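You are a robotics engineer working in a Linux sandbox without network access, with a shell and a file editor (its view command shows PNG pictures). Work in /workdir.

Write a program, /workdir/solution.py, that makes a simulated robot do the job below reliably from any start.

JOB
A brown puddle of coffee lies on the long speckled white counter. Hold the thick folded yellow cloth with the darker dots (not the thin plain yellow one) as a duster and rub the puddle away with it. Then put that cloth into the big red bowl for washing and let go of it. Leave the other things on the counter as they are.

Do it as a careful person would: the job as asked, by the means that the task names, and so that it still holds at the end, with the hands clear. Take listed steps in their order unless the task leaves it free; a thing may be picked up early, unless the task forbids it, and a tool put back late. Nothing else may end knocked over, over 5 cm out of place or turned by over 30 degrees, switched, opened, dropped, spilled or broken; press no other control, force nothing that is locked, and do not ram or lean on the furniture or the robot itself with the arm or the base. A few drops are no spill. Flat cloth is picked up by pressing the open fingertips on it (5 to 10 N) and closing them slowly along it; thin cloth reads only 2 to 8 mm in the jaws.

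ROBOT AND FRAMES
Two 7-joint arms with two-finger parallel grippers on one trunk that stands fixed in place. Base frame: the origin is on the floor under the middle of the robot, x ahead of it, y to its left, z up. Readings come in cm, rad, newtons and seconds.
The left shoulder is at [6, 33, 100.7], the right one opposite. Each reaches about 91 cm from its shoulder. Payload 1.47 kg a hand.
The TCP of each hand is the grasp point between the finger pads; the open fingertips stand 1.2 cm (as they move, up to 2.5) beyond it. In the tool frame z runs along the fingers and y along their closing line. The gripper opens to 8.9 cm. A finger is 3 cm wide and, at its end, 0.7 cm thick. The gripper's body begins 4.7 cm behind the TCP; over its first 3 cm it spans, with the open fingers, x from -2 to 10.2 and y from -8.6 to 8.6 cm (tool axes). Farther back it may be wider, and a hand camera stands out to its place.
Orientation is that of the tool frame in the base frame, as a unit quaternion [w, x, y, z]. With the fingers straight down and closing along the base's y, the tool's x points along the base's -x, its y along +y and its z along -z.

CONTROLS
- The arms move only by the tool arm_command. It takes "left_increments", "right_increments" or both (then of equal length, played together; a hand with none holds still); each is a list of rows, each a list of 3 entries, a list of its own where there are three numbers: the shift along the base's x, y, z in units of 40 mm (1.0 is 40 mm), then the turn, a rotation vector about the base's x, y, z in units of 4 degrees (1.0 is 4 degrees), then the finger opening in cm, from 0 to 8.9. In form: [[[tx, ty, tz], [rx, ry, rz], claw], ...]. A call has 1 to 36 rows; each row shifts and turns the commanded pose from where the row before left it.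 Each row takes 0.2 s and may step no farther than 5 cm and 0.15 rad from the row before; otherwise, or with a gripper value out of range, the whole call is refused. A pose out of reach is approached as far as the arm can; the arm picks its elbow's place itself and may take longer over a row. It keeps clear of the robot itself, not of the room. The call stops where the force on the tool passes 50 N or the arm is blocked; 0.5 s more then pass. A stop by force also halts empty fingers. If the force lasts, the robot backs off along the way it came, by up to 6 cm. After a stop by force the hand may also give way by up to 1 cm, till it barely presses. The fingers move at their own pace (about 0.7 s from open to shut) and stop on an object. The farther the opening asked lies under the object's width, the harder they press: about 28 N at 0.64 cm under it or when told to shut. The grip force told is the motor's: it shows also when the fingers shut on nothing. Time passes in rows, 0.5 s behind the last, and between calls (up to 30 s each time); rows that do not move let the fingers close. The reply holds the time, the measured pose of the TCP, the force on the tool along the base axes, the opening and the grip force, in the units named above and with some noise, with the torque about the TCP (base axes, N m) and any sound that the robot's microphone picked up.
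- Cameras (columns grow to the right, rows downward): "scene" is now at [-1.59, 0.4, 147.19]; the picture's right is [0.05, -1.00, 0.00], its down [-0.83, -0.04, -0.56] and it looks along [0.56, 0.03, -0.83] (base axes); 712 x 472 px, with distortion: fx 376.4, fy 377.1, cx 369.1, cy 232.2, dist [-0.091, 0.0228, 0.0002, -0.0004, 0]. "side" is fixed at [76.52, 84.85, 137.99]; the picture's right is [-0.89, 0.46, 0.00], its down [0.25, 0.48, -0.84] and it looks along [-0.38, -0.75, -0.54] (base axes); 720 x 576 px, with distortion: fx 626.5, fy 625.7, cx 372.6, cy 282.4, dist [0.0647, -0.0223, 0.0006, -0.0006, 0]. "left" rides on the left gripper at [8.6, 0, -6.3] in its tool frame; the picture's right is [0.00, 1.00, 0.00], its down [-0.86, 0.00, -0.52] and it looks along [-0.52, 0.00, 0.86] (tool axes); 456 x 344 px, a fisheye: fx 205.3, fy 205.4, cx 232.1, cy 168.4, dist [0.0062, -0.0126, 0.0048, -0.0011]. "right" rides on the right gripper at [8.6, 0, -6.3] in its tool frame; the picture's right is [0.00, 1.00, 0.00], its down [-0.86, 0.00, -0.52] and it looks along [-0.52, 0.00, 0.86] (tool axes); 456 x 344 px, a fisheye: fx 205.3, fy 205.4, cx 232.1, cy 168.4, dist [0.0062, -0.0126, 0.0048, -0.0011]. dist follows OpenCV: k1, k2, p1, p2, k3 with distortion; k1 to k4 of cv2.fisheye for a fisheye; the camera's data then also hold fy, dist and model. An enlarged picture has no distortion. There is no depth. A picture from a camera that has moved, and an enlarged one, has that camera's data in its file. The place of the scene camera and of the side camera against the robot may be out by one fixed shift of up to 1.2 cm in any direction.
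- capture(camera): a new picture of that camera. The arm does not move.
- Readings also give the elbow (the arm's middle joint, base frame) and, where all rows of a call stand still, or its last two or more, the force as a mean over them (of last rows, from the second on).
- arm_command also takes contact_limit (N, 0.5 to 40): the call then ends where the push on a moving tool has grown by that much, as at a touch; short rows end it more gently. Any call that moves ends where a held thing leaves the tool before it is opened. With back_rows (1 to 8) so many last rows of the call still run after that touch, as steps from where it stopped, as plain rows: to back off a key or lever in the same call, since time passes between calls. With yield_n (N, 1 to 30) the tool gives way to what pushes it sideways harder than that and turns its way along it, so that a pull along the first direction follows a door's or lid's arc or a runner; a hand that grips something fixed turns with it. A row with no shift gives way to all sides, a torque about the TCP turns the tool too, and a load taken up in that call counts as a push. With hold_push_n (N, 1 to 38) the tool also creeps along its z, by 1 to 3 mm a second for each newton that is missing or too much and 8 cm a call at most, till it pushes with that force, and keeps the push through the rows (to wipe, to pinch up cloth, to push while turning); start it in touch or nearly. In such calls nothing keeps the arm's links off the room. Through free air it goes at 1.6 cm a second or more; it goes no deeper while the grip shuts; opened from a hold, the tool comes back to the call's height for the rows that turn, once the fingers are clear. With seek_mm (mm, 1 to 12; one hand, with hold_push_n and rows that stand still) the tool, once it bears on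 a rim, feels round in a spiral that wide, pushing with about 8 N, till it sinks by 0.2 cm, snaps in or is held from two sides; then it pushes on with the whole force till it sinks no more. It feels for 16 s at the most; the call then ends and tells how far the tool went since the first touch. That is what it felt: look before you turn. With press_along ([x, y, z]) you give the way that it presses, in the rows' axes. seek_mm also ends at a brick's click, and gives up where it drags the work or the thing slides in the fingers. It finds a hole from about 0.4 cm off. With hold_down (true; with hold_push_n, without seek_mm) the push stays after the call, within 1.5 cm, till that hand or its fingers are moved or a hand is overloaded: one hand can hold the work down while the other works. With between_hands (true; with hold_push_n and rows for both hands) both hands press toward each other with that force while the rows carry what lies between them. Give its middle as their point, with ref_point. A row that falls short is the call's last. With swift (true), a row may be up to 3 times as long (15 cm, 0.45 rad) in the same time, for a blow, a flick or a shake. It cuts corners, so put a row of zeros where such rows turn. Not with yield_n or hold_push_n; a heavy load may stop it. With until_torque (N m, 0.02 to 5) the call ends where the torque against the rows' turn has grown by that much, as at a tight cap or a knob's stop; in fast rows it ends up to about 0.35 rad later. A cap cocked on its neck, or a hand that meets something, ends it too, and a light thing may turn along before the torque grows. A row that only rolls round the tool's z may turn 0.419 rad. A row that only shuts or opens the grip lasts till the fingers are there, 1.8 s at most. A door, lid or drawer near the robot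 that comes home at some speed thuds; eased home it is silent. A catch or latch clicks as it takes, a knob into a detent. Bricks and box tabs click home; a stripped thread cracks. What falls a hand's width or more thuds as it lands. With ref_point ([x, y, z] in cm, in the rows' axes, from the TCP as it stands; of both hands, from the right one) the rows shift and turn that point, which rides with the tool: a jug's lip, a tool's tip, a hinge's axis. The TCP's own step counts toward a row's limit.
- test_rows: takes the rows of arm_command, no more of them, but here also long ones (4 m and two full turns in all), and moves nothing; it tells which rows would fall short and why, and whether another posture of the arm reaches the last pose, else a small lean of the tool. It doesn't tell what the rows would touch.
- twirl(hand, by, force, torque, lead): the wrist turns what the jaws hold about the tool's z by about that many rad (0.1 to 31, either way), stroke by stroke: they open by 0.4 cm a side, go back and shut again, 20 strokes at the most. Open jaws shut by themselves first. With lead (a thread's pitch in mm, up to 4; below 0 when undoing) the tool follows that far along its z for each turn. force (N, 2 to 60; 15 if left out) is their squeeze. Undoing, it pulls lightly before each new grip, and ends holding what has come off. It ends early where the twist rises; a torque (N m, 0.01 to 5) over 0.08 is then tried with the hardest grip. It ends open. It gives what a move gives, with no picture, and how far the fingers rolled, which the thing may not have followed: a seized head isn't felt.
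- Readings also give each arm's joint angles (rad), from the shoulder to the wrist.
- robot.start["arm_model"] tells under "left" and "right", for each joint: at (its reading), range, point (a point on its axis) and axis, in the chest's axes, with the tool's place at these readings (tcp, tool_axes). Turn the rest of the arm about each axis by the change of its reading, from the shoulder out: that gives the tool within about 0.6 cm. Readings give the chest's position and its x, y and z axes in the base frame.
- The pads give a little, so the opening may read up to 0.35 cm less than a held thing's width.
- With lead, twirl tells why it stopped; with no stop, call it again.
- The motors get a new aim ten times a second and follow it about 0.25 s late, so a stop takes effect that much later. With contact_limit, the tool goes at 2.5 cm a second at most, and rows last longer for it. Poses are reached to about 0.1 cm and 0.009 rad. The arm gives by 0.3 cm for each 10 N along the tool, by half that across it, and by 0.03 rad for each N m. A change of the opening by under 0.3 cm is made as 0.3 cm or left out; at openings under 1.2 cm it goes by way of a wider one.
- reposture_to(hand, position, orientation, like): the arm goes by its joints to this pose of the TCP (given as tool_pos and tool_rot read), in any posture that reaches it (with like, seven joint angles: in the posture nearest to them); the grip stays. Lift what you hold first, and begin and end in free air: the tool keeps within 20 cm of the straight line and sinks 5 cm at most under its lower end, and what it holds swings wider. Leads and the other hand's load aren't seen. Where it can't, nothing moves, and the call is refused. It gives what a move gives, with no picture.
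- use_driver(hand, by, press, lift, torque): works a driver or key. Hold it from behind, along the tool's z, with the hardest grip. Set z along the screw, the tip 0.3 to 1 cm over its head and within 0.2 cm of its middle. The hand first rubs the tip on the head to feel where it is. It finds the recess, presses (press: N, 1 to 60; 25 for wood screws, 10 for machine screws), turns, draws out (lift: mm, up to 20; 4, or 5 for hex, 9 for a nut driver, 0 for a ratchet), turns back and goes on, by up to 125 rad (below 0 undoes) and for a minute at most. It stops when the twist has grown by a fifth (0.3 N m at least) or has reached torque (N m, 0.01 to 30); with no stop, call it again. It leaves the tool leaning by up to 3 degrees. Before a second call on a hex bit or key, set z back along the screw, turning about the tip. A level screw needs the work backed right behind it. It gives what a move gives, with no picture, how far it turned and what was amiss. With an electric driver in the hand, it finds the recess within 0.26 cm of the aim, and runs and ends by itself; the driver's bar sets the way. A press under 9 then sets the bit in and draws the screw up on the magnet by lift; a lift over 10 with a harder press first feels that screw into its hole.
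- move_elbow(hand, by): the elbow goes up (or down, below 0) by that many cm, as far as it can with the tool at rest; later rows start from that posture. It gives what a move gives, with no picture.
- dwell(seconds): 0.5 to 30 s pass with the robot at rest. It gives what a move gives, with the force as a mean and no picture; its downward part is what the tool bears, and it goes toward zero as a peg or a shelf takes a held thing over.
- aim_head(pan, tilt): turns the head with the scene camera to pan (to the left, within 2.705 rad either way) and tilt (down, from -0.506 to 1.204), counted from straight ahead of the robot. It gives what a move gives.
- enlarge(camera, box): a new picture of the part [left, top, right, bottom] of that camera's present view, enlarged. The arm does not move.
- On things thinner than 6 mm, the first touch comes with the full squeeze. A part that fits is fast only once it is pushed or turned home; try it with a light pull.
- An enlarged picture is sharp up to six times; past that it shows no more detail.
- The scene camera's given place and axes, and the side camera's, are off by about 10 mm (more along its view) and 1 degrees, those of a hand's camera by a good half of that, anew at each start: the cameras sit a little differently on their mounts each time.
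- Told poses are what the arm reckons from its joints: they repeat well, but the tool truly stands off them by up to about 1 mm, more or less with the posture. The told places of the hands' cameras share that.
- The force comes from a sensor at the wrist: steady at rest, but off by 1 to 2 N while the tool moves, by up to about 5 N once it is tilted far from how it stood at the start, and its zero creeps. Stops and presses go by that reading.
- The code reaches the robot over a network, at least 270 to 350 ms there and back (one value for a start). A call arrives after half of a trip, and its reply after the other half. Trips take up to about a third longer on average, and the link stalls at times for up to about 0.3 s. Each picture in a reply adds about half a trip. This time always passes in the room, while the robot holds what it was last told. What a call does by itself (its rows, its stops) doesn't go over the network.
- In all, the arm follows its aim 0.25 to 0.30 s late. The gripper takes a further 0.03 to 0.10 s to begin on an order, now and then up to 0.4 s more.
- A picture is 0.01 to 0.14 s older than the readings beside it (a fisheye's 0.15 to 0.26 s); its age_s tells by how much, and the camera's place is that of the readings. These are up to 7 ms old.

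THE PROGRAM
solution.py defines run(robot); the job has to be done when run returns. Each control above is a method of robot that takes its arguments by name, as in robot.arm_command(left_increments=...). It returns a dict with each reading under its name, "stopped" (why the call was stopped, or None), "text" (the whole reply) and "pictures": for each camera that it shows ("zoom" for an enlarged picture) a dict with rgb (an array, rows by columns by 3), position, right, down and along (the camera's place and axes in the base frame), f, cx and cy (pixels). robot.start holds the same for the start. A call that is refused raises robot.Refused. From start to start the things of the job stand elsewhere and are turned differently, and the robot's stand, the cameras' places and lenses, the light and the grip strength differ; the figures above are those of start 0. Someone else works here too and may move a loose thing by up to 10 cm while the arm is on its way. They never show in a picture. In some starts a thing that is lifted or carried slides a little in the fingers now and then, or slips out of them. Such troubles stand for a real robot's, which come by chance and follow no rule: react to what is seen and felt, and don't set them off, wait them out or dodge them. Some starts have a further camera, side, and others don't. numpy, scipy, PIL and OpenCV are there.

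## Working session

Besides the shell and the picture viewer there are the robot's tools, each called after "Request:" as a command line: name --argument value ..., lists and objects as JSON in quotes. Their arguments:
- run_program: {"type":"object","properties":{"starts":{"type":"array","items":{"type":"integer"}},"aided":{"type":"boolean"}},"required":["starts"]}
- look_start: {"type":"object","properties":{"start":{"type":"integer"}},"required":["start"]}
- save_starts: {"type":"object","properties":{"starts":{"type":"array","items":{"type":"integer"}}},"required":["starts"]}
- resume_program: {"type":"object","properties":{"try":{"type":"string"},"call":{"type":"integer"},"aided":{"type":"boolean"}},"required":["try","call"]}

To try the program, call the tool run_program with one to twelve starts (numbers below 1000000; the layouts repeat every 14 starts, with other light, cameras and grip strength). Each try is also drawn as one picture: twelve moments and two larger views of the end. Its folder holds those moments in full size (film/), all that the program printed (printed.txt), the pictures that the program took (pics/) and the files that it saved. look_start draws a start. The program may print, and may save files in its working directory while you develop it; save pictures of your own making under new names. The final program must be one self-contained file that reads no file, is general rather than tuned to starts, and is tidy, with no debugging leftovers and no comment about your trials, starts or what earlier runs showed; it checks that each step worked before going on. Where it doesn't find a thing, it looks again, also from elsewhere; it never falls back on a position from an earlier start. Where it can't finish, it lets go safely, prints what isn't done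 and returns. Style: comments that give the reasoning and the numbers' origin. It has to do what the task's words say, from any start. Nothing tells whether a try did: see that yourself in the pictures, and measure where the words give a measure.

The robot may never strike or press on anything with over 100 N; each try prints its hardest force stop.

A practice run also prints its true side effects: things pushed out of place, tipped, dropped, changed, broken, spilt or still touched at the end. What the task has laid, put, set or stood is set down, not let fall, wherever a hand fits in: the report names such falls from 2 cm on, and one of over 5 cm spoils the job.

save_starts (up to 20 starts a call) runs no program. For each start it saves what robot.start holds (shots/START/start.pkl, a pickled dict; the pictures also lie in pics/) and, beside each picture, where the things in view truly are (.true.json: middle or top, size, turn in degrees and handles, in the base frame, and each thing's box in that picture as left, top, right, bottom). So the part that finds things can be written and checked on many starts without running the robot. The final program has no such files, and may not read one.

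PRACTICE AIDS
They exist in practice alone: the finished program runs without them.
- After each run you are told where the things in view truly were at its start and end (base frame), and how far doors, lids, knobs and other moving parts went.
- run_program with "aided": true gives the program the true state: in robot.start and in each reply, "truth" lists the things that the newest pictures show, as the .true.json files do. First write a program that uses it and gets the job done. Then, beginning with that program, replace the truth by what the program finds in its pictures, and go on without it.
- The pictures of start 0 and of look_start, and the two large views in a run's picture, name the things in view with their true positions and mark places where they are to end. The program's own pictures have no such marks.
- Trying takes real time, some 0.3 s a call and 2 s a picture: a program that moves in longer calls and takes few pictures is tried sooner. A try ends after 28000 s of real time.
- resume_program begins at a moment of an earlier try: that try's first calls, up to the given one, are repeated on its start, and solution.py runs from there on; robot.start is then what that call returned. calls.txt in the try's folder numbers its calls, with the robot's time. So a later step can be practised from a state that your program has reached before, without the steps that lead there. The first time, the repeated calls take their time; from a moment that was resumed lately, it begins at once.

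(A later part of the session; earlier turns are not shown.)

```bash
cd /workdir && ls && wc -l main.py && cat main.py
```

```text
drop.py
e1.py
e2.py
e3.py
e4.py
e5.py
e6.py
e7.py
e8.py
exp.py
exp2.py
exp3.py
exp4.py
exp5.py
hook.py
kin.py
lib0.py
main.py
main_v1.py
main_v2.py
main_v3.py
mont.py
pics
res.sh
runs
see.py
shots
solution.py
start0
t1.py
t2.py
t3.py
t4.py
t5.py
t6.py
t7.py
tv.py
v
649 main.py
"""Rub the coffee puddle away with the dotted yellow cloth, then lay the cloth in the red bowl.

The folded cloth is too thick and stiff to be pinched up from above. So the right hand slides it
until it overhangs the counter's front edge; the left hand takes it there by its faces, rubs with
it and lays it in the bowl, while the right hand's camera watches from the side.

Lengths are in cm, angles in degrees and forces in N, in the base frame unless said otherwise.
"""
from collections import namedtuple

import cv2
import numpy as np
from scipy.spatial.transform import Rotation as Rot

# Measured sizes of the things; where they lie is always taken from the pictures.
CLOTH_SIDE, CLOTH_THICK = 16.4, 2.0
BOWL_RADIUS, BOWL_HEIGHT = 11.1, 9.1
FREE_STRIP = 26                 # the other things stand at least this far behind the counter's edge

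# From the robot's description.
OPEN = 8.9
CAMERA = (8.6, 0, -6.3)         # the hand camera in the tool frame
WORKSPACE = (20, 100, -85, 85)  # x and y ranges that the arms reach ahead of the trunk

OVERHANG = 2.9                  # room for a finger pad; from about 4.5 on the cloth droops
GRIP_PITCH = 30                 # the fingers' slope: flat enough to slip under the cloth
WIPE_PITCH = 60                 # steep enough to bend the cloth's free part onto the counter
CARRY = BOWL_HEIGHT + 20.5      # TCP over the counter: the cloth hangs 18 under it and clears the rim
# A posture of the right arm with its elbow outward, which leaves the middle to the left arm.
ELBOW_OUT = [1.95, -0.8, -2.2, 1.35, 0.6, 1.73, -1.9]

# Depth is the extent that lies nearer to x, width the other; yaw is within 45 degrees either way.
Cloth = namedtuple('Cloth', 'centre yaw depth width flat dots points')


class Setback(Exception):
    """A step failed in a way that looking again and taking the cloth anew can mend."""


class Unfinished(Exception):
    """The job cannot go on."""


# ---------------------------------------------------------------- seeing

def project(pic, points):
    """Pixel columns and rows of points in space (OpenCV's lens models), and which are in view."""
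    d = points - pic['position']
    x, y, z = d @ pic['right'], d @ pic['down'], d @ pic['along']
    k = pic.get('dist')
    r = np.hypot(x, y) + 1e-9
    angle = np.arctan2(r, z)
    if pic.get('model') == 'fisheye':
        bent = angle * np.polyval([k[3], k[2], k[1], k[0], 1], angle ** 2)
        a, b = x / r * bent, y / r * bent
    else:
        a, b = x / np.maximum(z, 0.1), y / np.maximum(z, 0.1)
        if k is not None:
            r2 = a * a + b * b
            gain = np.polyval([k[4], k[1], k[0], 1], r2)
            a, b = (a * gain + 2 * k[2] * a * b + k[3] * (r2 + 2 * a * a),
                    b * gain + 2 * k[3] * a * b + k[2] * (r2 + 2 * b * b))
    u, v = pic['f'] * a + pic['cx'], pic.get('fy', pic['f']) * b + pic['cy']
    rows, cols = pic['rgb'].shape[:2]
    # The fisheye's image circle ends just beyond 1.07 rad.
    seen = (angle < 1.07) & (u >= 0) & (u <= cols - 1) & (v >= 0) & (v <= rows - 1)
    return u.astype(np.float32), v.astype(np.float32), seen


def white_of(pic):
    """The colour of white in this picture: that of its brightest nearly grey parts."""
    px = cv2.blur(pic['rgb'], (5, 5))[::3, ::3].reshape(-1, 3).astype(np.float32) + 1
    px = px[px.min(1) > 0.7 * px.max(1)]
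    if len(px) < 100:
        return np.float32([220, 220, 220])
    return np.median(px[px.sum(1) >= np.percentile(px.sum(1), 70)], axis=0)


def around(point, reach):
    """The square area about a point, as x and y ranges."""
    return point[0] - reach, point[0] + reach, point[1] - reach, point[1] + reach


class Plan:
    """A picture redrawn as a true-to-scale plan of the level at height z, with white made 1."""

    CELL = 0.2  # about a hand camera's pixel at working distance

    def __init__(self, pic, z, area):
        self.x, self.y = np.meshgrid(np.arange(area[0], area[1], self.CELL),
                                     np.arange(area[2], area[3], self.CELL), indexing='ij')
        u, v, self.seen = project(pic, np.dstack([self.x, self.y, np.full_like(self.x, z)]))
        self.rgb = cv2.remap(pic['rgb'], u, v, cv2.INTER_LINEAR) / white_of(pic)
        self.rgb[~self.seen] = 0
        self.hue, self.sat, self.val = cv2.split(cv2.cvtColor(self.rgb, cv2.COLOR_RGB2HSV))
        # The hues of cloth, coffee and bowl, each with half the way to the next as its spread.
        self.yellow = self.coloured(53, 14, 0.3)
        self.brown = self.coloured(25, 14, 0.35)
        self.red = self.coloured(0, 13, 0.45)

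    def coloured(self, hue, spread, saturation):
        return (abs((self.hue - hue + 180) % 360 - 180) < spread) & (self.sat > saturation) & (self.val > 0.2)

    def blur(self, image, cm):
        return cv2.GaussianBlur(image.astype(np.float32), (0, 0), cm / self.CELL)

    def disc(self, radius):
        n = 2 * round(radius / self.CELL) + 1
        return cv2.getStructuringElement(cv2.MORPH_ELLIPSE, (n, n))

    def grow(self, mask, cm):
        """The mask widened by that much, or narrowed where it is negative."""
        return (cv2.dilate if cm > 0 else cv2.erode)(mask.astype(np.uint8), self.disc(abs(cm))) > 0

    def blobs(self, mask, least, most):
        """The mask's patches with an area in that range (cm2), rid of pinholes and thin strands."""
        mask = self.grow(self.grow(self.grow(mask, 0.4), -1.0), 0.6)
        count, labels, stats, _ = cv2.connectedComponentsWithStats(mask.astype(np.uint8))
        areas = stats[:, cv2.CC_STAT_AREA] * self.CELL ** 2
        return [labels == i for i in range(1, count) if least < areas[i] < most]

    def points(self, mask):
        return np.column_stack([self.x[mask], self.y[mask]]).astype(np.float32)


def find_cloth(pic, top, area=WORKSPACE, least_dots=10):
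    """The yellow patch with the most dots. The cloth shows 5 x 5; grain fakes a few on a plain one."""
    plan = Plan(pic, top + CLOTH_THICK, area)
    light = plan.rgb[..., 0] + plan.rgb[..., 1]
    found = []
    for blob in plan.blobs(plan.yellow, 60, 600):  # from a quarter of the cloth to twice its area
        # Dots lie 3 apart: each is the darkest place within 1, and darker than the cloth around it.
        inner = plan.grow(blob, -1.4)
        shade = plan.blur(light, 0.3) * plan.blur(inner, 1.2) / (plan.blur(light * inner, 1.2) + 1e-6)
        dots = np.count_nonzero(inner & (shade < 0.99) & (shade == cv2.erode(shade, plan.disc(1.0))))
        points = plan.points(blob)
        centre, size, angle = cv2.minAreaRect(points)
        yaw = (angle + 45) % 90 - 45
        depth, width = size if round((angle - yaw) / 90) % 2 == 0 else size[::-1]
        flat = max(abs(depth - CLOTH_SIDE), abs(width - CLOTH_SIDE)) < CLOTH_THICK
        if dots >= least_dots:
            found.append(Cloth(np.array(centre), yaw, depth, width, flat, dots, points))
    return max(found, key=lambda cloth: cloth.dots, default=None)


def find_edge(pic, top, area):
    """The x of the counter's front edge: the strongest straight step up to 6 cm of white."""
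    plan = Plan(pic, top, area)
    # Everything darker than the floor counts as floor, so that the robot's black foot makes no step.
    light = plan.blur(plan.val, 0.2).clip(0.7, 1.0)
    usable = plan.grow(plan.seen & (plan.sat < 0.25), -0.6)
    rows = len(plan.x)
    best, edge = 0.08, None  # the speckle, averaged along 8 cm (40 cells), makes smaller steps
    for slope in np.arange(-0.1, 0.101, 0.01):
        row = np.round((plan.x - area[0] - slope * (plan.y - plan.y.mean())) / plan.CELL).astype(int)
        ok = usable & (row >= 0) & (row < rows)
        count = np.bincount(row[ok], minlength=rows)
        profile = np.bincount(row[ok], light[ok], rows) / np.maximum(count, 1)
        for i in range(4, rows - 30):
            step = profile[i:i + 4].mean() - profile[i - 4:i].mean()
            if step > best and count[i - 4:i + 30].min() > 40 and profile[i + 2:i + 30].min() > 0.75:
                best, edge = step, area[0] + (i - 0.5) * plan.CELL
    return edge


def find_bowl(pic, top, area=WORKSPACE):
    """The middle of the bowl: of a circle at rim height that is red inside and not red outside."""
    plan = Plan(pic, top + BOWL_HEIGHT, area)
    n = int((BOWL_RADIUS + 1.5) / plan.CELL)
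    r = np.hypot(*np.mgrid[-n:n + 1, -n:n + 1]) * plan.CELL - BOWL_RADIUS
    inside, outside = (r > -1.5) & (r <= 0), (r > 0) & (r <= 1.5)
    ring = inside / inside.sum() - outside / outside.sum()
    score = cv2.filter2D(plan.red.astype(np.float32), -1, ring, borderType=cv2.BORDER_CONSTANT)
    at = np.unravel_index(score.argmax(), score.shape)
    # The score is the share of the rim that shows; a hand may hide over half of it.
    return np.array([plan.x[at], plan.y[at]]) if score[at] > 0.35 else None


def find_puddle(pic, top, area=WORKSPACE):
    """The points of the puddle: a brown patch wider than a comb, with bare counter all round it."""
    plan = Plan(pic, top, area)
    bare = (plan.sat < 0.2) & (plan.blur(plan.val, 0.5) > 0.6)
    found = []
    for blob in plan.blobs(plan.brown, 15, 250):
        surroundings = plan.grow(blob, 3.5) & ~plan.grow(blob, 1.5) & ~plan.yellow
        if plan.grow(blob, -2.2).any() and bare[surroundings].mean() > 0.8:
            found.append(plan.points(blob))
    return max(found, key=len, default=None)


def find_film(pic, top, spot):
    """The points near the spot where coffee still tints the counter: it takes more blue than green."""
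    plan = Plan(pic, top, around(spot, 10))
    counter = plan.seen & ~plan.grow(plan.yellow | plan.red, 1.5) & (plan.blur(plan.val, 0.5) > 0.3)
    green, blue = (plan.blur(plan.rgb[..., i] * counter, 0.6) for i in (1, 2))
    tint = 1 - blue / (green + 1e-6)
    inner = np.hypot(plan.x - spot[0], plan.y - spot[1]) < 7.5
    # Speckle and grain alone stray by up to 0.025 from the tint of the counter farther out.
    return plan.points(counter & inner & (tint > np.median(tint[counter & ~inner]) + 0.03))


def crossing(rays):
    """The point nearest to all rays, each given as origin and direction."""
    across = [np.eye(3) - np.outer(d, d) / (d @ d) for _, d in rays]
    return np.linalg.solve(sum(across), sum(a @ origin for a, (origin, _) in zip(across, rays)))


# ---------------------------------------------------------------- moving

def pointing_down(yaw=0.0):
    """Fingers down; at yaw 0 they close along y, at yaw 90 along x with the camera on the right."""
    return Rot.from_euler('z', yaw, degrees=True) * Rot.from_quat([0, 1, 0, 0])


def pointing_ahead(pitch, yaw=0.0):
    """Fingers ahead and sloping down by pitch, one above the other, with the camera on the right."""
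    return Rot.from_euler('yz', [pitch - 90, yaw], degrees=True) * pointing_down(90)


def fingertip(opening):
    """The lower fingertip in the tool frame. It swings on an arc: 1.2 beyond the TCP open, 2.5 shut."""
    return np.array([0, opening / 2, np.sqrt(5.5 ** 2 - (opening / 2 - 0.9) ** 2) - 3.0])


def jaw_pose(tip, opening, yaw=0.0):
    """The gripping hand's position, turn and opening that put its lower fingertip at tip."""
    turn = pointing_ahead(GRIP_PITCH, yaw)
    return np.array(tip) - turn.apply(fingertip(opening)), turn, opening


class Arm:
    """One arm, with its last readings and the finger opening last asked of it."""

    def __init__(self, robot, side):
        self.robot, self.side = robot, side
        self.note(robot.start)
        self.home = self.pos
        self.claw = OPEN

    def note(self, reply):
        self.pos = np.array(reply[self.side + '_tool_pos'], float)
        self.rot = Rot.from_quat(np.roll(reply[self.side + '_tool_rot'], -1))
        self.width = reply[self.side + '_gripper_width']

    def follow(self, poses, step, settle=0, **options):
        """Go through the poses, step cm a row, after settle still rows; tell why it stopped, if so."""
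        pos, rot, claw = self.pos, self.rot, self.claw
        rows = [[[0, 0, 0], [0, 0, 0], claw]] * settle
        for goal, turn, opening in poses:
            shift, spin = np.array(goal, float) - pos, (turn * rot.inv()).as_rotvec(degrees=True)
            # A row may turn 8.6 degrees, and the fingers keep up with 0.8 a row.
            n = int(np.ceil(max(1, np.linalg.norm(shift) / step, np.linalg.norm(spin) / min(6.5, 3.5 * step),
                                abs(opening - claw) / 0.8)))
            rows += [[(shift / n / 4).tolist(), (spin / n / 4).tolist(), float(c)]
                     for c in np.linspace(claw, opening, n + 1)[1:]]
            pos, rot, claw = pos + shift, turn, opening
        self.claw = claw
        for i in range(0, len(rows), 36):
            reply = self.robot.arm_command(**{self.side + '_increments': rows[i:i + 36]}, **options)
            self.note(reply)
            if reply['stopped']:
                return reply['stopped']
        return None

    def go(self, goal, turn=None, opening=None, step=4.0, slack=0.8):
        """Go straight to a pose, and check that the hand got there with what it holds."""
        pose = goal, self.rot if turn is None else turn, self.claw if opening is None else opening
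        for _ in range(3):
            stopped = self.follow([pose], step)
            slipping = stopped and 'left the tool' in stopped
            if slipping:  # with the fingers at rest, the opening tells if the cloth really has left
                self.grip(self.claw)
            self.check_hold()
            if np.linalg.norm(self.pos - goal) < slack:
                return
            if stopped and not slipping:
                break
        raise Setback(f'the {self.side} hand did not get to {np.round(goal)}: {stopped or "out of reach"}')

    def reposture(self, goal, turn, like):
        """Go to a pose in about that posture, or else in any."""
        try:
            self.note(self.robot.reposture_to(hand=self.side, position=[float(c) for c in goal],
                                              orientation=np.roll(turn.as_quat(), 1).tolist(), like=like))
        except self.robot.Refused:
            self.go(goal, turn, slack=6)

    def feel(self, shift, limit=3, step=0.3):
        """Creep by shift until a touch, and tell if there was one. 3 N is just over the sensor's error."""
        return self.follow([(self.pos + shift, self.rot, self.claw)], step, contact_limit=limit) is not None

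    def grip(self, opening):
        self.claw = opening
        self.follow([], 1, settle=3)

    def holds_cloth(self):
        return self.claw == 0 and self.width > 0.75 * CLOTH_THICK

    def check_hold(self):
        if self.claw == 0 and not self.holds_cloth():
            raise Setback('the cloth is not in the fingers')
< truncated lines 342-420 >
...elf.cloth = cloth.centre
            if abs(cloth.centre[1] - y) < 6:
                self.edge = find_edge(pic, self.top, (self.edge - 4, self.edge + 10, y - 22, y + 22)) or self.edge
                puddle = find_puddle(pic, self.top, around(self.puddle.mean(0), 15))
                if puddle is not None and len(puddle) > 0.75 * len(self.puddle):  # not hidden, not half wiped
                    self.puddle = puddle
                return cloth
        raise Setback('the cloth was not seen from above')

    def look_into_bowl(self):
        """Look down with the left hand, note whether the cloth is in the bowl, and give the cloth."""
        pic, y = self.left.look(), self.left.pos[1]
        self.follow_bowl(pic)
        # In the bowl it leans on the wall, on average about 3 higher than on the counter.
        cloth = find_cloth(pic, self.top + 3, (self.edge - 10, self.edge + FREE_STRIP + 6, y - 30, y + 30), 0)
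        self.placed = cloth is not None and np.linalg.norm(cloth.centre - self.bowl) < BOWL_RADIUS / 2
        return cloth

    # -------- the steps

    def touch_down(self, arm, spot, yaw, above):
        """Set the fingertips on the spot, feeling the last way from that height; tell if they touch."""
        arm.go([*spot, self.top + 14], pointing_down(yaw))
        arm.go([*spot, self.top + above])
        return arm.feel([0, 0, -1.5 - above])

    def drag(self, arm, shift, yaw):
        """Slide what is under the fingertips; the pads hold the cloth better than the counter does."""
        arm.follow([(arm.pos + [*shift, 0], pointing_down(yaw), arm.claw)], 1.2, settle=3, hold_push_n=7)

    def slide_cloth_to_edge(self):
        """Lay the cloth square to the edge and overhanging it, just right of the puddle."""
        arm, length, last_place = self.right, CLOTH_SIDE, np.full(2, np.inf)
        for attempt in range(10):
            cloth = self.look_at_cloth()
            near, far = cloth.centre[0] - cloth.depth / 2, cloth.centre[0] + cloth.depth / 2
            y = min(self.puddle[:, 1].min() - CLOTH_SIDE / 2 - 2.5, self.bowl[1] - 24)
            miss = np.array([self.edge - OVERHANG - near, y - cloth.centre[1]])
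            if near > self.edge:
                length = cloth.depth
            elif miss[0] > 1.5 or cloth.depth < length - 2.5:
                # It droops, and stays so until it has been drawn wholly back onto the counter.
                miss[0] = self.edge + CLOTH_SIDE + 3 - far
            if self.top_felt and abs(miss[0]) < 0.6 and abs(miss[1]) < 2.5 and abs(cloth.yaw) < 7:
                return cloth

            if cloth.flat:  # press on its middle, and turn the wrist evenly about a yaw it is easy in
                x, yaw = max(min(cloth.centre[0], self.edge + 16), near + 4), -22 + cloth.yaw / 2
            else:           # fingers slide off a heap's slope, and pulling at a side opens it out
                x, yaw = (near + 2.5, cloth.centre[0], far - 3)[attempt % 3], cloth.yaw
            x = np.clip(x, self.edge + 3, self.edge + FREE_STRIP - 6)
            # The TCP meets a flat cloth 3.2 over the counter, whose seen height may be off by 3.
            touched = self.touch_down(arm, [x, cloth.centre[1]], yaw, 4.5 if self.top_felt and cloth.flat else 9)
            top = self.top if self.top_felt else arm.pos[2] - fingertip(OPEN)[2] - CLOTH_THICK
            # If someone has moved the cloth by over 3 meanwhile, a finger may be on the bare counter.
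            # But from so near a raised part looks shifted too: then the cloth is found in place again.
            under = find_cloth(arm.look(), top, around(arm.pos, 22), least_dots=0)
            seen_in_place = under is not None and np.linalg.norm(under.centre - cloth.centre) < 3
            if touched and (seen_in_place or np.linalg.norm(cloth.centre - last_place) < 1.5):
                self.top, self.top_felt = top, True
                lag = 0.3 * miss / max(np.linalg.norm(miss), 0.3)  # arm and pads give before it slides
                self.drag(arm, miss + lag, yaw - cloth.yaw)
                self.cloth = cloth.centre + miss
            last_place = cloth.centre
            arm.go(arm.pos + [0, 0, 6])
        raise Unfinished('the cloth does not come to lie on the edge')

    def check_cloth_stays(self, cloth):
        """Make sure from the side, where the view is good to about 2, that the cloth lies as it did."""
        now = find_cloth(self.right.look(), self.top, around(cloth.centre, 25), least_dots=0)
        if now is None or np.linalg.norm(now.centre - cloth.centre) > 3 or abs(now.yaw) > 12:
            raise Setback('the cloth has been moved')

    def grip_cloth(self, cloth):
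        """Take the overhanging side of the cloth between the left fingers."""
        arm, top, y = self.left, self.top, cloth.centre[1]
        self.follow_bowl(arm.look())
        # From here the right camera sees cloth, puddle and bowl past the left arm.
        sideways = Rot.from_euler('x', 75, degrees=True) * pointing_down(-90)
        self.right.reposture([self.edge + 8, y - 22, top + 30], sideways, ELBOW_OUT)
        self.right.go([self.edge + 17, y - 22, top + 27], sideways, slack=6)

        # Come down before the overhang, yawed to keep the wrist off the right shoulder, until the lower
        # fingertip is level with the counter's front face and the upper one is over the cloth.
        gap, low = 7.0 if cloth.flat else OPEN, top - 2.7
        arm.go([self.edge - 5, y + 14, top + 25], pointing_ahead(90), gap)
        arm.go([self.edge - 8, y + 3, top + 17], pointing_ahead(50, -15), step=3)
        arm.go(*jaw_pose([self.edge - 7, y, low], gap, -15), step=3)
        self.check_cloth_stays(cloth)
        arm.go(*jaw_pose([self.edge - 2, y, low], gap), step=1)
        if not arm.feel([4, 0, 0]):
            raise Setback("the counter's edge was not felt")

        # The lower fingertip rises just clear of the felt face, lifts the cloth's side and slips
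        # farther under it, while the jaws narrow to the cloth's thickness.
        edge = (arm.pos + arm.rot.apply(fingertip(gap)))[0]
        arm.follow([jaw_pose([edge - 0.4, y, low + 0.3], gap),
                    jaw_pose([edge - 0.4, y, top + 1.0], gap - 2.4),
                    jaw_pose([edge + 0.8, y, top + 1.4], gap - 3.8),
                    jaw_pose([edge + 0.8, y, top + 1.5], gap - 5)], 0.6)
        arm.grip(0)
        arm.check_hold()
        if cloth.flat:
            self.check_cloth_stays(cloth)
        self.taken = True

    def rub(self):
        """Rub to and fro along the counter, over the whole puddle and then wherever a film is left."""
        arm, spot, start = self.left, self.puddle.mean(0), self.left.pos[1]
        # The part of the cloth that bears on the counter lies half a cloth ahead of the TCP,
        # and it begins to bear when the TCP is about 6 over the counter.
        ahead, lanes, reach = CLOTH_SIDE / 2, (1.5, 1.5, 0, -1.5, -1.5), 5
        arm.go([spot[0] + lanes[0] - ahead, start, self.top + 6.2], pointing_ahead(WIPE_PITCH), step=0.8)
        arm.feel([0, 0, -3])
        for trip in range(14):
            pic = self.right.look()
            self.follow_bowl(pic, slack=4)
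            if trip < len(lanes):
                lane = lanes[trip]
            else:
                film = find_film(pic, self.top, spot) - spot
                self.clean = len(film) < 10  # 0.4 cm2
                if self.clean:
                    break
                lane = np.clip(np.percentile(film[:, 0], (85, 50, 15)[trip % 3]), -4, 4)
                reach = max(reach, film[:, 1].max() + 2)
            # Turn where the cloth's middle has passed the puddle, or before its side meets the bowl.
            end = min(spot[1] + reach, self.bowl[1] - BOWL_RADIUS - CLOTH_SIDE / 2)
            x, z = spot[0] + lane - ahead, arm.pos[2]
            arm.follow([([x, end, z], arm.rot, 0), ([x, start, z], arm.rot, 0)], 1.5, settle=2,
                       hold_push_n=6, press_along=[0, 0, -1])
            arm.check_hold()
        self.rubbed = True

    def lower_into_bowl(self):
        """Lower the hanging cloth into the middle of the bowl until it bears on it."""
        arm, rim, carry = self.left, self.top + BOWL_HEIGHT, self.top + CARRY
        aside = [0, 3]  # from the sloping fingers the cloth's lower side hangs this far right of the TCP
        for _ in range(6):
            aim = self.bowl
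            arm.go([*aim + aside, carry], step=2.5)
            self.bowl = self.search('red bowl', lambda pic: find_bowl(pic, self.top), [arm.look()])
            if np.linalg.norm(self.bowl - aim) > 1.2:
                continue
            before = find_bowl(self.right.look(), self.top, around(self.bowl, 30))
            arm.go([*self.bowl + aside, carry - 2], step=1.5)
            # If its sides have curled, the cloth stands on the bowl's bottom till some 7 N buckle it.
            # The last way is gentler, and the hand itself stays over the rim.
            for height, limit in ((5, 15), (1.5, 6)):
                arm.feel([0, 0, rim + height - arm.pos[2]], limit, step=0.5)
                arm.check_hold()
            after = find_bowl(self.right.look(), self.top, around(self.bowl, 30))
            moved = before is not None and after is not None and np.linalg.norm(after - before) > 4
            if arm.pos[2] < rim + 6 and not moved:  # two thirds of the cloth are in
                return
            arm.go([*arm.pos[:2], carry], step=2)
        raise Setback('the cloth does not go down into the bowl')

    def lifting_place(self):
        """The middle of the free strip, far enough from the bowl for hand and cloth to miss it."""
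        return self.edge + FREE_STRIP / 2 - 1, min(self.puddle[:, 1].mean() - 4, self.bowl[1] - 26)

    def put_in_bowl(self):
        """Carry the cloth along the free strip and set it into the bowl."""
        arm, carry = self.left, self.top + CARRY
        x, y = self.lifting_place()
        # A cloth that slips tumbles the way the fingers point: so they point along the counter,
        # neither at the things behind nor over the edge.
        arm.go([self.edge + 5, arm.pos[1], self.top + 7], pointing_ahead(WIPE_PITCH), step=1)
        arm.go([x, y, self.top + 10], pointing_ahead(WIPE_PITCH, -90), step=2)
        arm.go([x, y, carry], step=2, slack=2)
        arm.go([x, self.bowl[1], carry], step=2.5)
        self.lower_into_bowl()
        arm.grip(2 * CLOTH_THICK)
        arm.go(arm.pos + [0, 4, 12], step=1.5)  # back along the fingers, so that they slip off the cloth
        arm.go([*self.bowl + [0, 4.5], carry])
        self.look_into_bowl()
        if not self.placed:
            raise Setback('the cloth is not in the bowl')

    # -------- mending setbacks

    def fetch_back(self):
        """Find a lost cloth; tuck it in if it is on the bowl, or draw it to where the right hand works."""
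        arm, y = self.left, self.left.pos[1] - CLOTH_SIDE / 2
        arm.go([*arm.pos[:2], self.top + CARRY], opening=2 * CLOTH_THICK, slack=8)
        for _ in range(5):
            # Turned so, the hand has its slim side to the bowl, and its camera looks to the left.
            arm.go([self.edge + 11, max(y - 6, -5), self.top + CARRY], pointing_down(90), slack=8)
            cloth = self.look_into_bowl()
            if self.placed or cloth is None:
                return
            self.cloth = cloth.centre
            if cloth.centre[1] < min(0, self.bowl[1] - 24):  # the open right hand misses rim and left arm
                return
            if abs(cloth.centre[1] - y) > 10:
                y = cloth.centre[1]
                continue
            distance = np.linalg.norm(cloth.points - self.bowl, axis=1)
            if np.median(distance) < BOWL_RADIUS:
                arm.go([*cloth.points[distance < np.median(distance)].mean(0), self.top + BOWL_HEIGHT + 8])
                arm.feel([0, 0, -11.5], limit=5, step=0.5)  # the gripper's body stays over the rim
            else:  # the bowl is light: press on the half that is farther from it
                spot = cloth.points[distance > np.median(distance)].mean(0)
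                spot[0] = np.clip(spot[0], self.edge + 3, self.edge + FREE_STRIP - 6)
                if self.touch_down(arm, spot, 90, BOWL_HEIGHT + 3):
                    self.drag(arm, [self.edge + 11, min(-5, self.bowl[1] - 30)] - cloth.centre, 90)
            arm.go([*arm.pos[:2], self.top + BOWL_HEIGHT + 8])
            y = arm.pos[1]

    def let_go(self):
        """Lay the cloth on the counter if it is held, and take the left hand home."""
        arm, top = self.left, self.top
        if arm.holds_cloth() and arm.pos[2] > top + 8:  # the carry in reverse; backing off lays it flat
            x, y = self.lifting_place()
            way = [*arm.pos[:2], top + CARRY], [x, y - 8, top + CARRY], [x, y - 8, top + 17], [x, y, top + 8]
            arm.follow([(point, pointing_ahead(WIPE_PITCH, -90), 0) for point in way]
                       + [([self.edge + 5, y - 8, top + 6.2], pointing_ahead(WIPE_PITCH), 0)], 2)
        if arm.claw == 0:
            arm.grip(7.0)
        if arm.pos[2] < top + 8:  # a finger may be under the cloth
            arm.go([self.edge - 8, *arm.pos[1:]], step=1.5, slack=3)
        if arm.pos[2] < top + 24:
            arm.go([*arm.pos[:2], top + 25], pointing_ahead(90), step=3, slack=6)
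        arm.go(arm.home, pointing_down(), OPEN, slack=10)

    def recover(self):
        """Free the left hand, and have the cloth lie where it can be taken anew."""
        lost, self.taken = self.taken and not self.left.holds_cloth(), False
        if lost:
            self.fetch_back()
        self.let_go()

    def work(self):
        """Do the steps in their order; after a setback take the cloth anew and go on with what is left."""
        for attempt in range(10):
            try:
                if attempt:
                    self.recover()
                if not self.placed:
                    self.grip_cloth(self.slide_cloth_to_edge())
                    if not self.rubbed:
                        self.rub()
                    self.put_in_bowl()
                return
            except Setback as why:
                print(f'Setback: {why}.')

    def withdraw(self):
        """Leave both hands empty and well over the counter."""
        if self.top is not None:
            self.let_go()
            self.right.go([*self.right.pos[:2], max(self.right.pos[2], self.top + 20)], slack=6)


def run(robot):
    job = Job(robot)
    try:
        job.survey()
        job.work()
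    except (Setback, Unfinished, robot.Refused) as why:
        print(f'Stopped: {why}.')
    try:
        job.withdraw()
    except (Setback, robot.Refused) as why:
        print(f'The hands are not fully drawn back: {why}.')
    if not job.clean:
        print('Not done: the puddle is not wholly rubbed away.')
    if not job.placed:
        print('Not done: the cloth is not in the bowl.')
```

```bash
cd /workdir && cat hook.py drop.py; ls runs | tail -30; cut -c1-260 runs/034_start2006/log.txt | tail -70
```

```text
# ======== practice hook
import builtins, sys
np.set_printoptions(precision=2, suppress=True, linewidth=200)
def LOG(*a):
    with open('log.txt', 'a') as f: builtins.print(*a, file=f)
def print(*a):
    LOG('PRINT', *a); builtins.print(*a)
def _short(r):
    if isinstance(r, Cloth): return 'c %s yaw %.0f d %.1f w %.1f n %d' % (r.centre, r.yaw, r.depth, r.width, r.dots)
    if isinstance(r, np.ndarray) and r.ndim == 2: return 'n=%d %s' % (len(r), r.mean(0) if len(r) else '')
    return r
def _wrap(name):
    f = globals()[name]
    def g(*a, **k):
        r = f(*a, **k); LOG('   ', name, _short(r)); return r
    globals()[name] = g
for _n in ('find_cloth', 'find_bowl', 'find_film', 'find_edge', 'find_puddle'): _wrap(_n)
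STAGE = ['']
def _wrapm(name):
    f = getattr(Job, name)
    def g(self, *a, **k):
        LOG(name, 'top', self.top); STAGE.append(name)
        try: r = f(self, *a, **k)
        finally: STAGE.pop()
        if r is not None: LOG('  ->', name, _short(r))
        return r
    setattr(Job, name, g)
for _n in [n for n in vars(Job) if not n.startswith('_') and n not in ('views', 'scene', 'look_down', 'search', 'follow_bowl') and callable(getattr(Job, n))]: _wrapm(_n)
_run = run
TAMPER = None
def run(robot):
    last = {}
    class Spy:
        Refused = robot.Refused
        def __getattr__(s, name):
            f = getattr(robot, name)
            if not callable(f): return f
            def g(**kw):
                try: rep = TAMPER(robot, name, kw) if TAMPER else None; rep = rep or f(**kw)
                except robot.Refused as e: LOG('      REFUSED', name, e); raise
                if name in ('arm_command', 'reposture_to'):
                    h = kw.get('hand') or ('left' if 'left_increments' in kw else 'right')
                    LOG('      %s %s t=%.0f' % (name[:3], h[0], rep['clock']), np.array(rep[h + '_tool_pos']), 'w', rep[h + '_gripper_width'], 'F', np.array(rep[h + '_contact_force']), 'elb', np.round(rep[h + '_elbow']), *([np.array(rep[h + '_joint angles'])] if h == 'right' else []), rep['stopped'] or '')
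                t = rep.get('truth')
                if t:
                    t = t['things'] if isinstance(t, dict) else t
                    now = {a['name'][:4]: (a['centre'], a['yaw'], a['tilt']) for a in t if a['name'] in ('folded cleaning cloth', 'drip bowl')}
                    new = {k: v for k, v in now.items() if k not in last or np.abs(np.subtract(v[0], last[k][0])).max() > 0.35}
                    if new: LOG('      T', new); last.update(new)
                return rep
            return g
    _run(Spy())

# ---- emulated slip: opens the jaws once at a chosen part of the job
DROP = dict(done=False, n=0)
def TAMPER(robot, name, kw):
    if name != 'arm_command' or DROP['done'] or 'left_increments' not in kw: return None
    rng = np.random.default_rng(int(robot.start['pictures']['scene']['rgb'].sum()))
    stage, nth, lo, hi = PLANS[rng.integers(len(PLANS))]
    if STAGE[-1] != stage: return None
    DROP['n'] += 1
    if DROP['n'] != nth: return None
    rows = kw['left_increments']; f = rng.uniform(lo, hi); k = int(f * len(rows)); DROP['done'] = True
    rows = rows[:k] + [[r[0], r[1], 3.6] for r in rows[k:k + 3]]
    rows += [[[0, 0, 0], [0, 0, 0], 3.6]] * 3
    if stage == 'rub': rows += [[[-0.4, 0, 0.3], [0, 0, 0], 3.6]] * 3
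    rows += [[[0, 0, 0], [0, 0, 0], 0]] * 3
    rep = dict(robot.arm_command(left_increments=rows[:36])); rep['stopped'] = 'the held thing left the tool'
    builtins.print('DROP', stage, nth, 'f=%.2f' % f, rep['left_tool_pos']); LOG('DROP', stage, nth, f)
    return rep
031_start2003
031_start2005
031_start2007
031_start2011
032_start1004
032_start2001
032_start2006
032_start2010
032_start2011
032_start2012
033_start4001
033_start4002
033_start4003
033_start4004
033_start4005
033_start4006
033_start4007
033_start4008
033_start4009
033_start4010
033_start4011
033_start4012
034_start2006
034_start4001
034_start4002
034_start4003
034_start4004
034_start4005
034_start4007
034_start4008
      arm l t=92 [ 55.02 -10.25  88.84] w 0.0 F [-0.1 -0.6 -1. ] elb [ 26.  30. 123.] 
PRINT Setback: the cloth is not in the fingers.
recover top 80.05910723774102
fetch_back top 80.05910723774102
      arm l t=94 [ 54.96 -10.28 109.6 ] w 4.0 F [ 0.2 -0.3 -0.4] elb [ 20.  31. 127.] 
      arm l t=98 [ 56.47  -4.88 109.6 ] w 4.0 F [-0.2  0.3 -0.4] elb [ 27.  18. 116.] 
look_into_bowl top 80.05910723774102
    find_bowl [56.2 29. ]
    find_cloth c [ 58.89 -15.31] yaw 42 d 14.8 w 14.2 n 21
  -> look_into_bowl c [ 58.89 -15.31] yaw 42 d 14.8 w 14.2 n 21
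let_go top 80.05910723774102
      arm l t=100 [ 54.7   -3.29 109.91] w 4.72 F [0.1 0.2 0.1] elb [ 25.  13. 112.] 
      arm l t=102 [ 54.58  -3.22 110.04] w 8.88 F [0.2 0.5 0.1] elb [ 25.  13. 112.] 
      arm l t=104 [ 54.55  -3.09 110.18] w 8.88 F [0.1 0.4 0. ] elb [ 25.  13. 112.] 
PRINT Setback: the left hand did not get to [ 37.  12. 111.]: out of reach.
recover top 80.05910723774102
let_go top 80.05910723774102
      arm l t=104 [ 54.38  -2.99 110.19] w 8.88 F [0.4 0.1 0. ] elb [ 25.  13. 111.] 
      arm l t=106 [ 54.32  -2.89 110.25] w 8.88 F [ 0.1  0.1 -0.1] elb [ 25.  13. 112.] 
      arm l t=107 [ 54.22  -2.81 110.29] w 8.88 F [ 0.1  0.4 -0.1] elb [ 25.  13. 112.] 
PRINT Setback: the left hand did not get to [ 37.  12. 111.]: out of reach.
recover top 80.05910723774102
let_go top 80.05910723774102
      arm l t=108 [ 54.09  -2.68 110.44] w 8.88 F [-0.1  0.4  0. ] elb [ 25.  13. 112.] 
      arm l t=109 [ 54.06  -2.63 110.48] w 8.88 F [ 0.1  0.5 -0.3] elb [ 25.  13. 112.] 
      arm l t=110 [ 53.93  -2.52 110.51] w 8.88 F [0.  0.2 0.2] elb [ 25.  13. 112.] 
PRINT Setback: the left hand did not get to [ 37.  12. 111.]: out of reach.
recover top 80.05910723774102
let_go top 80.05910723774102
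      arm l t=111 [ 53.84  -2.4  110.6 ] w 8.88 F [0.1 0.5 0. ] elb [ 25.  13. 112.] 
      arm l t=112 [ 53.73  -2.36 110.63] w 8.88 F [0.1 0.3 0. ] elb [ 25.  13. 112.] 
      arm l t=113 [ 53.63  -2.24 110.74] w 8.88 F [0.2 0.3 0. ] elb [ 25.  13. 112.] 
PRINT Setback: the left hand did not get to [ 37.  12. 111.]: out of reach.
recover top 80.05910723774102
let_go top 80.05910723774102
      arm l t=114 [ 53.55  -2.13 110.86] w 8.88 F [0.  0.3 0. ] elb [ 25.  13. 112.] 
      arm l t=115 [ 53.45  -2.04 110.92] w 8.88 F [0.5 0.1 0.3] elb [ 25.  13. 112.] 
      arm l t=116 [ 53.39  -1.92 110.97] w 8.88 F [0.1 0.3 0. ] elb [ 25.  13. 112.] 
PRINT Setback: the left hand did not get to [ 37.  12. 111.]: out of reach.
recover top 80.05910723774102
let_go top 80.05910723774102
      arm l t=117 [ 53.24  -1.84 111.06] w 8.88 F [0.1 0.3 0. ] elb [ 25.  13. 112.] 
      arm l t=118 [ 53.15  -1.71 111.16] w 8.88 F [0.3 0.4 0. ] elb [ 25.  13. 112.] 
      arm l t=119 [ 53.04  -1.63 111.15] w 8.88 F [0.2 0.3 0.1] elb [ 25.  13. 112.] 
PRINT Setback: the left hand did not get to [ 37.  12. 111.]: out of reach.
recover top 80.05910723774102
let_go top 80.05910723774102
      arm l t=120 [ 53.05  -1.51 111.27] w 8.88 F [ 0.2  0.3 -0.1] elb [ 25.  13. 112.] 
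      arm l t=121 [ 52.93  -1.46 111.39] w 8.88 F [ 0.2  0.4 -0.1] elb [ 25.  13. 113.] 
      arm l t=122 [ 52.78  -1.4  111.34] w 8.88 F [0.4 0.4 0.1] elb [ 24.  13. 113.] 
PRINT Setback: the left hand did not get to [ 37.  12. 111.]: out of reach.
recover top 80.05910723774102
let_go top 80.05910723774102
      arm l t=123 [ 52.67  -1.28 111.46] w 8.88 F [ 0.2  0.4 -0.1] elb [ 24.  13. 113.] 
      arm l t=124 [ 52.65  -1.14 111.55] w 8.88 F [0.8 0.7 0.1] elb [ 24.  13. 113.] 
      arm l t=125 [ 52.56  -1.04 111.57] w 8.88 F [0.4 0.3 0.1] elb [ 24.  13. 113.] 
PRINT Setback: the left hand did not get to [ 37.  12. 111.]: out of reach.
recover top 80.05910723774102
let_go top 80.05910723774102
      arm l t=126 [ 52.43  -0.96 111.72] w 8.88 F [0.3 0.3 0.1] elb [ 24.  13. 113.] 
      arm l t=127 [ 52.31  -0.89 111.71] w 8.88 F [0.3 0.3 0.1] elb [ 24.  13. 113.] 
      arm l t=128 [ 52.22  -0.78 111.83] w 8.88 F [ 0.4  0.3 -0.1] elb [ 24.  13. 113.] 
PRINT Setback: the left hand did not get to [ 37.  12. 111.]: out of reach.
withdraw top 80.05910723774102
let_go top 80.05910723774102
      arm l t=129 [ 52.11  -0.74 111.94] w 8.88 F [0.3 0.5 0.1] elb [ 24.  13. 113.] 
      arm l t=130 [ 52.09  -0.59 111.91] w 8.88 F [0.3 0.6 0.1] elb [ 24.  13. 113.] 
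      arm l t=131 [ 51.93  -0.52 112.08] w 8.88 F [0.1 0.5 0.1] elb [ 24.  13. 114.] 
PRINT The hands are not fully drawn back: the left hand did not get to [ 37.  12. 111.]: out of reach.
PRINT Not done: the cloth is not in the bowl.
```

```bash
cd /workdir && sed -n 275,375p main.py; echo ------; cut -c1-220 runs/034_start2006/log.txt | grep -n "" | sed -n 55,100p
```

```text
                return
            if stopped and not slipping:
                break
        raise Setback(f'the {self.side} hand did not get to {np.round(goal)}: {stopped or "out of reach"}')

    def reposture(self, goal, turn, like):
        """Go to a pose in about that posture, or else in any."""
        try:
            self.note(self.robot.reposture_to(hand=self.side, position=[float(c) for c in goal],
                                              orientation=np.roll(turn.as_quat(), 1).tolist(), like=like))
        except self.robot.Refused:
            self.go(goal, turn, slack=6)

    def feel(self, shift, limit=3, step=0.3):
        """Creep by shift until a touch, and tell if there was one. 3 N is just over the sensor's error."""
        return self.follow([(self.pos + shift, self.rot, self.claw)], step, contact_limit=limit) is not None

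    def grip(self, opening):
        self.claw = opening
        self.follow([], 1, settle=3)

    def holds_cloth(self):
        return self.claw == 0 and self.width > 0.75 * CLOTH_THICK

    def check_hold(self):
        if self.claw == 0 and not self.holds_cloth():
            raise Setback('the cloth is not in the fingers')

    def look(self):
        return self.robot.capture(camera=self.side)['pictures'][self.side]


# ---------------------------------------------------------------- the job

class Job:
    def __init__(self, robot):
        self.robot = robot
        self.left, self.right = Arm(robot, 'left'), Arm(robot, 'right')
        self.top = self.edge = None                  # the counter's height and the x of its front edge
        self.puddle = self.bowl = self.cloth = None  # the puddle's points; the others' middles
        self.top_felt = self.taken = self.rubbed = self.clean = self.placed = False

    # -------- finding the things

    def scene(self):
        return self.robot.capture(camera='scene')['pictures']['scene']

    def views(self):
        """New pictures: from where the cameras are, then with free hands and head sweeping the counter."""
        yield self.right.look()
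        yield self.left.look()
        yield self.scene()
        for arm, y in ((self.right, -45), (self.left, 45), (self.right, -15), (self.left, 15)):
            if not arm.holds_cloth():
                arm.go([arm.home[0], y, arm.home[2]], pointing_down(), OPEN, slack=20)
                yield arm.look()
            self.robot.aim_head(pan=y / 100, tilt=0.9)
            yield self.scene()

    def search(self, name, finder, at_hand=()):
        """What the finder finds in the pictures at hand, or else in new ones."""
        for pictures in (at_hand, self.views()):
            for pic in pictures:
                found = finder(pic)
                if found is not None:
                    return found
        raise Unfinished(f'the {name} was not found')

    def survey(self):
        """Find everything roughly. The counter's height is where two lines of sight to the puddle meet."""
        left, right, scene = (self.robot.start['pictures'][name] for name in ('left', 'right', 'scene'))
        usual_top, rays = 85, []  # any usual counter height serves to pick the puddle out

        def sight(pic):
            puddle = find_puddle(pic, usual_top)
            if puddle is not None and all(np.linalg.norm(pic['position'] - origin) > 15 for origin, _ in rays):
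                rays.append((pic['position'], np.r_[puddle.mean(0), usual_top] - pic['position']))
            return crossing(rays)[2] if len(rays) > 1 else None

        top = self.search('puddle', sight, (right, left, scene))
        self.puddle = self.search('puddle', lambda pic: find_puddle(pic, top), (right, left, scene))
        self.cloth = self.search('dotted cloth', lambda pic: find_cloth(pic, top), (right, scene, left)).centre
        self.bowl = self.search('red bowl', lambda pic: find_bowl(pic, top), (left, scene, right))
        x, y = self.puddle.mean(0)
        self.edge = self.search("counter's edge", lambda pic: find_edge(pic, top, (x - 35, x, y - 30, y + 30)),
                                (right, left, scene))
        self.top = top

    def follow_bowl(self, pic, slack=0):
        """Note where the bowl stands now, if that differs by more than this view's error."""
        bowl = find_bowl(pic, self.top, around(self.bowl, 30))
        if bowl is not None and np.linalg.norm(bowl - self.bowl) > slack:
            self.bowl = bowl

    def look_at_cloth(self):
        """See cloth and edge in one picture from over the edge, so that the camera's error cancels."""
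        turn = pointing_down(-30)  # mid-range for the right wrist
        for _ in range(4):
            y = self.cloth[1]
            self.right.go([self.edge + 2, y, self.top + 28] - turn.apply(CAMERA), turn, OPEN, slack=6)
            pic = self.right.look()
------
55:    find_bowl [55.2 27.8]
56:      arm l t=56 [ 53.52 -17.94  85.55] w 2.04 F [-0.1  0.6  4.8] elb [ 22.  16. 120.] 
57:    find_bowl [55.2 27.8]
58:      arm l t=63 [ 53.52 -17.95  85.55] w 2.04 F [0.  0.7 5.6] elb [ 22.  16. 120.] 
59:    find_bowl [55.2 27.8]
60:      arm l t=70 [ 51.94 -18.    85.56] w 2.04 F [-0.2  0.6  5.2] elb [ 21.  16. 120.] 
61:      T {'fold': ([58.5, -17.7, 82.8], 0.0, 0)}
62:    find_bowl [55.2 27.8]
63:      arm l t=78 [ 50.39 -18.02  85.58] w 2.04 F [ 0.  -0.1  5.4] elb [ 20.  17. 121.] 
64:      T {'fold': ([57.0, -17.7, 82.8], 0.0, 0)}
65:    find_bowl [55.2 27.8]
66:      arm l t=85 [ 50.4  -17.89  85.58] w 2.04 F [-0.3 -0.1  5.7] elb [ 21.  17. 121.] 
67:    find_bowl [55.2 27.8]
68:    find_film n=0 
69:put_in_bowl top 80.05910723774102
70:lifting_place top 80.05910723774102
71:  -> lifting_place (np.float32(57.558163), np.float32(-6.084935))
72:      arm l t=87 [ 50.41 -17.84  86.5 ] w 2.04 F [-0.1 -1.  -0.8] elb [ 20.  17. 121.] 
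73:      T {'fold': ([56.6, -17.5, 83.5], 0.0, 10)}
74:DROP put_in_bowl 2 0.4758153631118646
75:      arm l t=91 [ 55.02 -10.25  88.84] w 0.0 F [-0.2 -0.5 -0.9] elb [ 26.  30. 123.] the held thing left the tool
76:      T {'fold': ([58.2, -14.9, 81.0], -48.0, 0)}
77:      arm l t=92 [ 55.02 -10.25  88.84] w 0.0 F [-0.1 -0.6 -1. ] elb [ 26.  30. 123.] 
78:PRINT Setback: the cloth is not in the fingers.
79:recover top 80.05910723774102
80:fetch_back top 80.05910723774102
81:      arm l t=94 [ 54.96 -10.28 109.6 ] w 4.0 F [ 0.2 -0.3 -0.4] elb [ 20.  31. 127.] 
82:      arm l t=98 [ 56.47  -4.88 109.6 ] w 4.0 F [-0.2  0.3 -0.4] elb [ 27.  18. 116.] 
83:look_into_bowl top 80.05910723774102
84:    find_bowl [56.2 29. ]
85:    find_cloth c [ 58.89 -15.31] yaw 42 d 14.8 w 14.2 n 21
86:  -> look_into_bowl c [ 58.89 -15.31] yaw 42 d 14.8 w 14.2 n 21
87:let_go top 80.05910723774102
88:      arm l t=100 [ 54.7   -3.29 109.91] w 4.72 F [0.1 0.2 0.1] elb [ 25.  13. 112.] 
89:      arm l t=102 [ 54.58  -3.22 110.04] w 8.88 F [0.2 0.5 0.1] elb [ 25.  13. 112.] 
90:      arm l t=104 [ 54.55  -3.09 110.18] w 8.88 F [0.1 0.4 0. ] elb [ 25.  13. 112.] 
91:PRINT Setback: the left hand did not get to [ 37.  12. 111.]: out of reach.
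92:recover top 80.05910723774102
93:let_go top 80.05910723774102
94:      arm l t=104 [ 54.38  -2.99 110.19] w 8.88 F [0.4 0.1 0. ] elb [ 25.  13. 111.] 
95:      arm l t=106 [ 54.32  -2.89 110.25] w 8.88 F [ 0.1  0.1 -0.1] elb [ 25.  13. 112.] 
96:      arm l t=107 [ 54.22  -2.81 110.29] w 8.88 F [ 0.1  0.4 -0.1] elb [ 25.  13. 112.] 
97:PRINT Setback: the left hand did not get to [ 37.  12. 111.]: out of reach.
98:recover top 80.05910723774102
99:let_go top 80.05910723774102
100:      arm l t=108 [ 54.09  -2.68 110.44] w 8.88 F [-0.1  0.4  0. ] elb [ 25.  13. 112.] 
```

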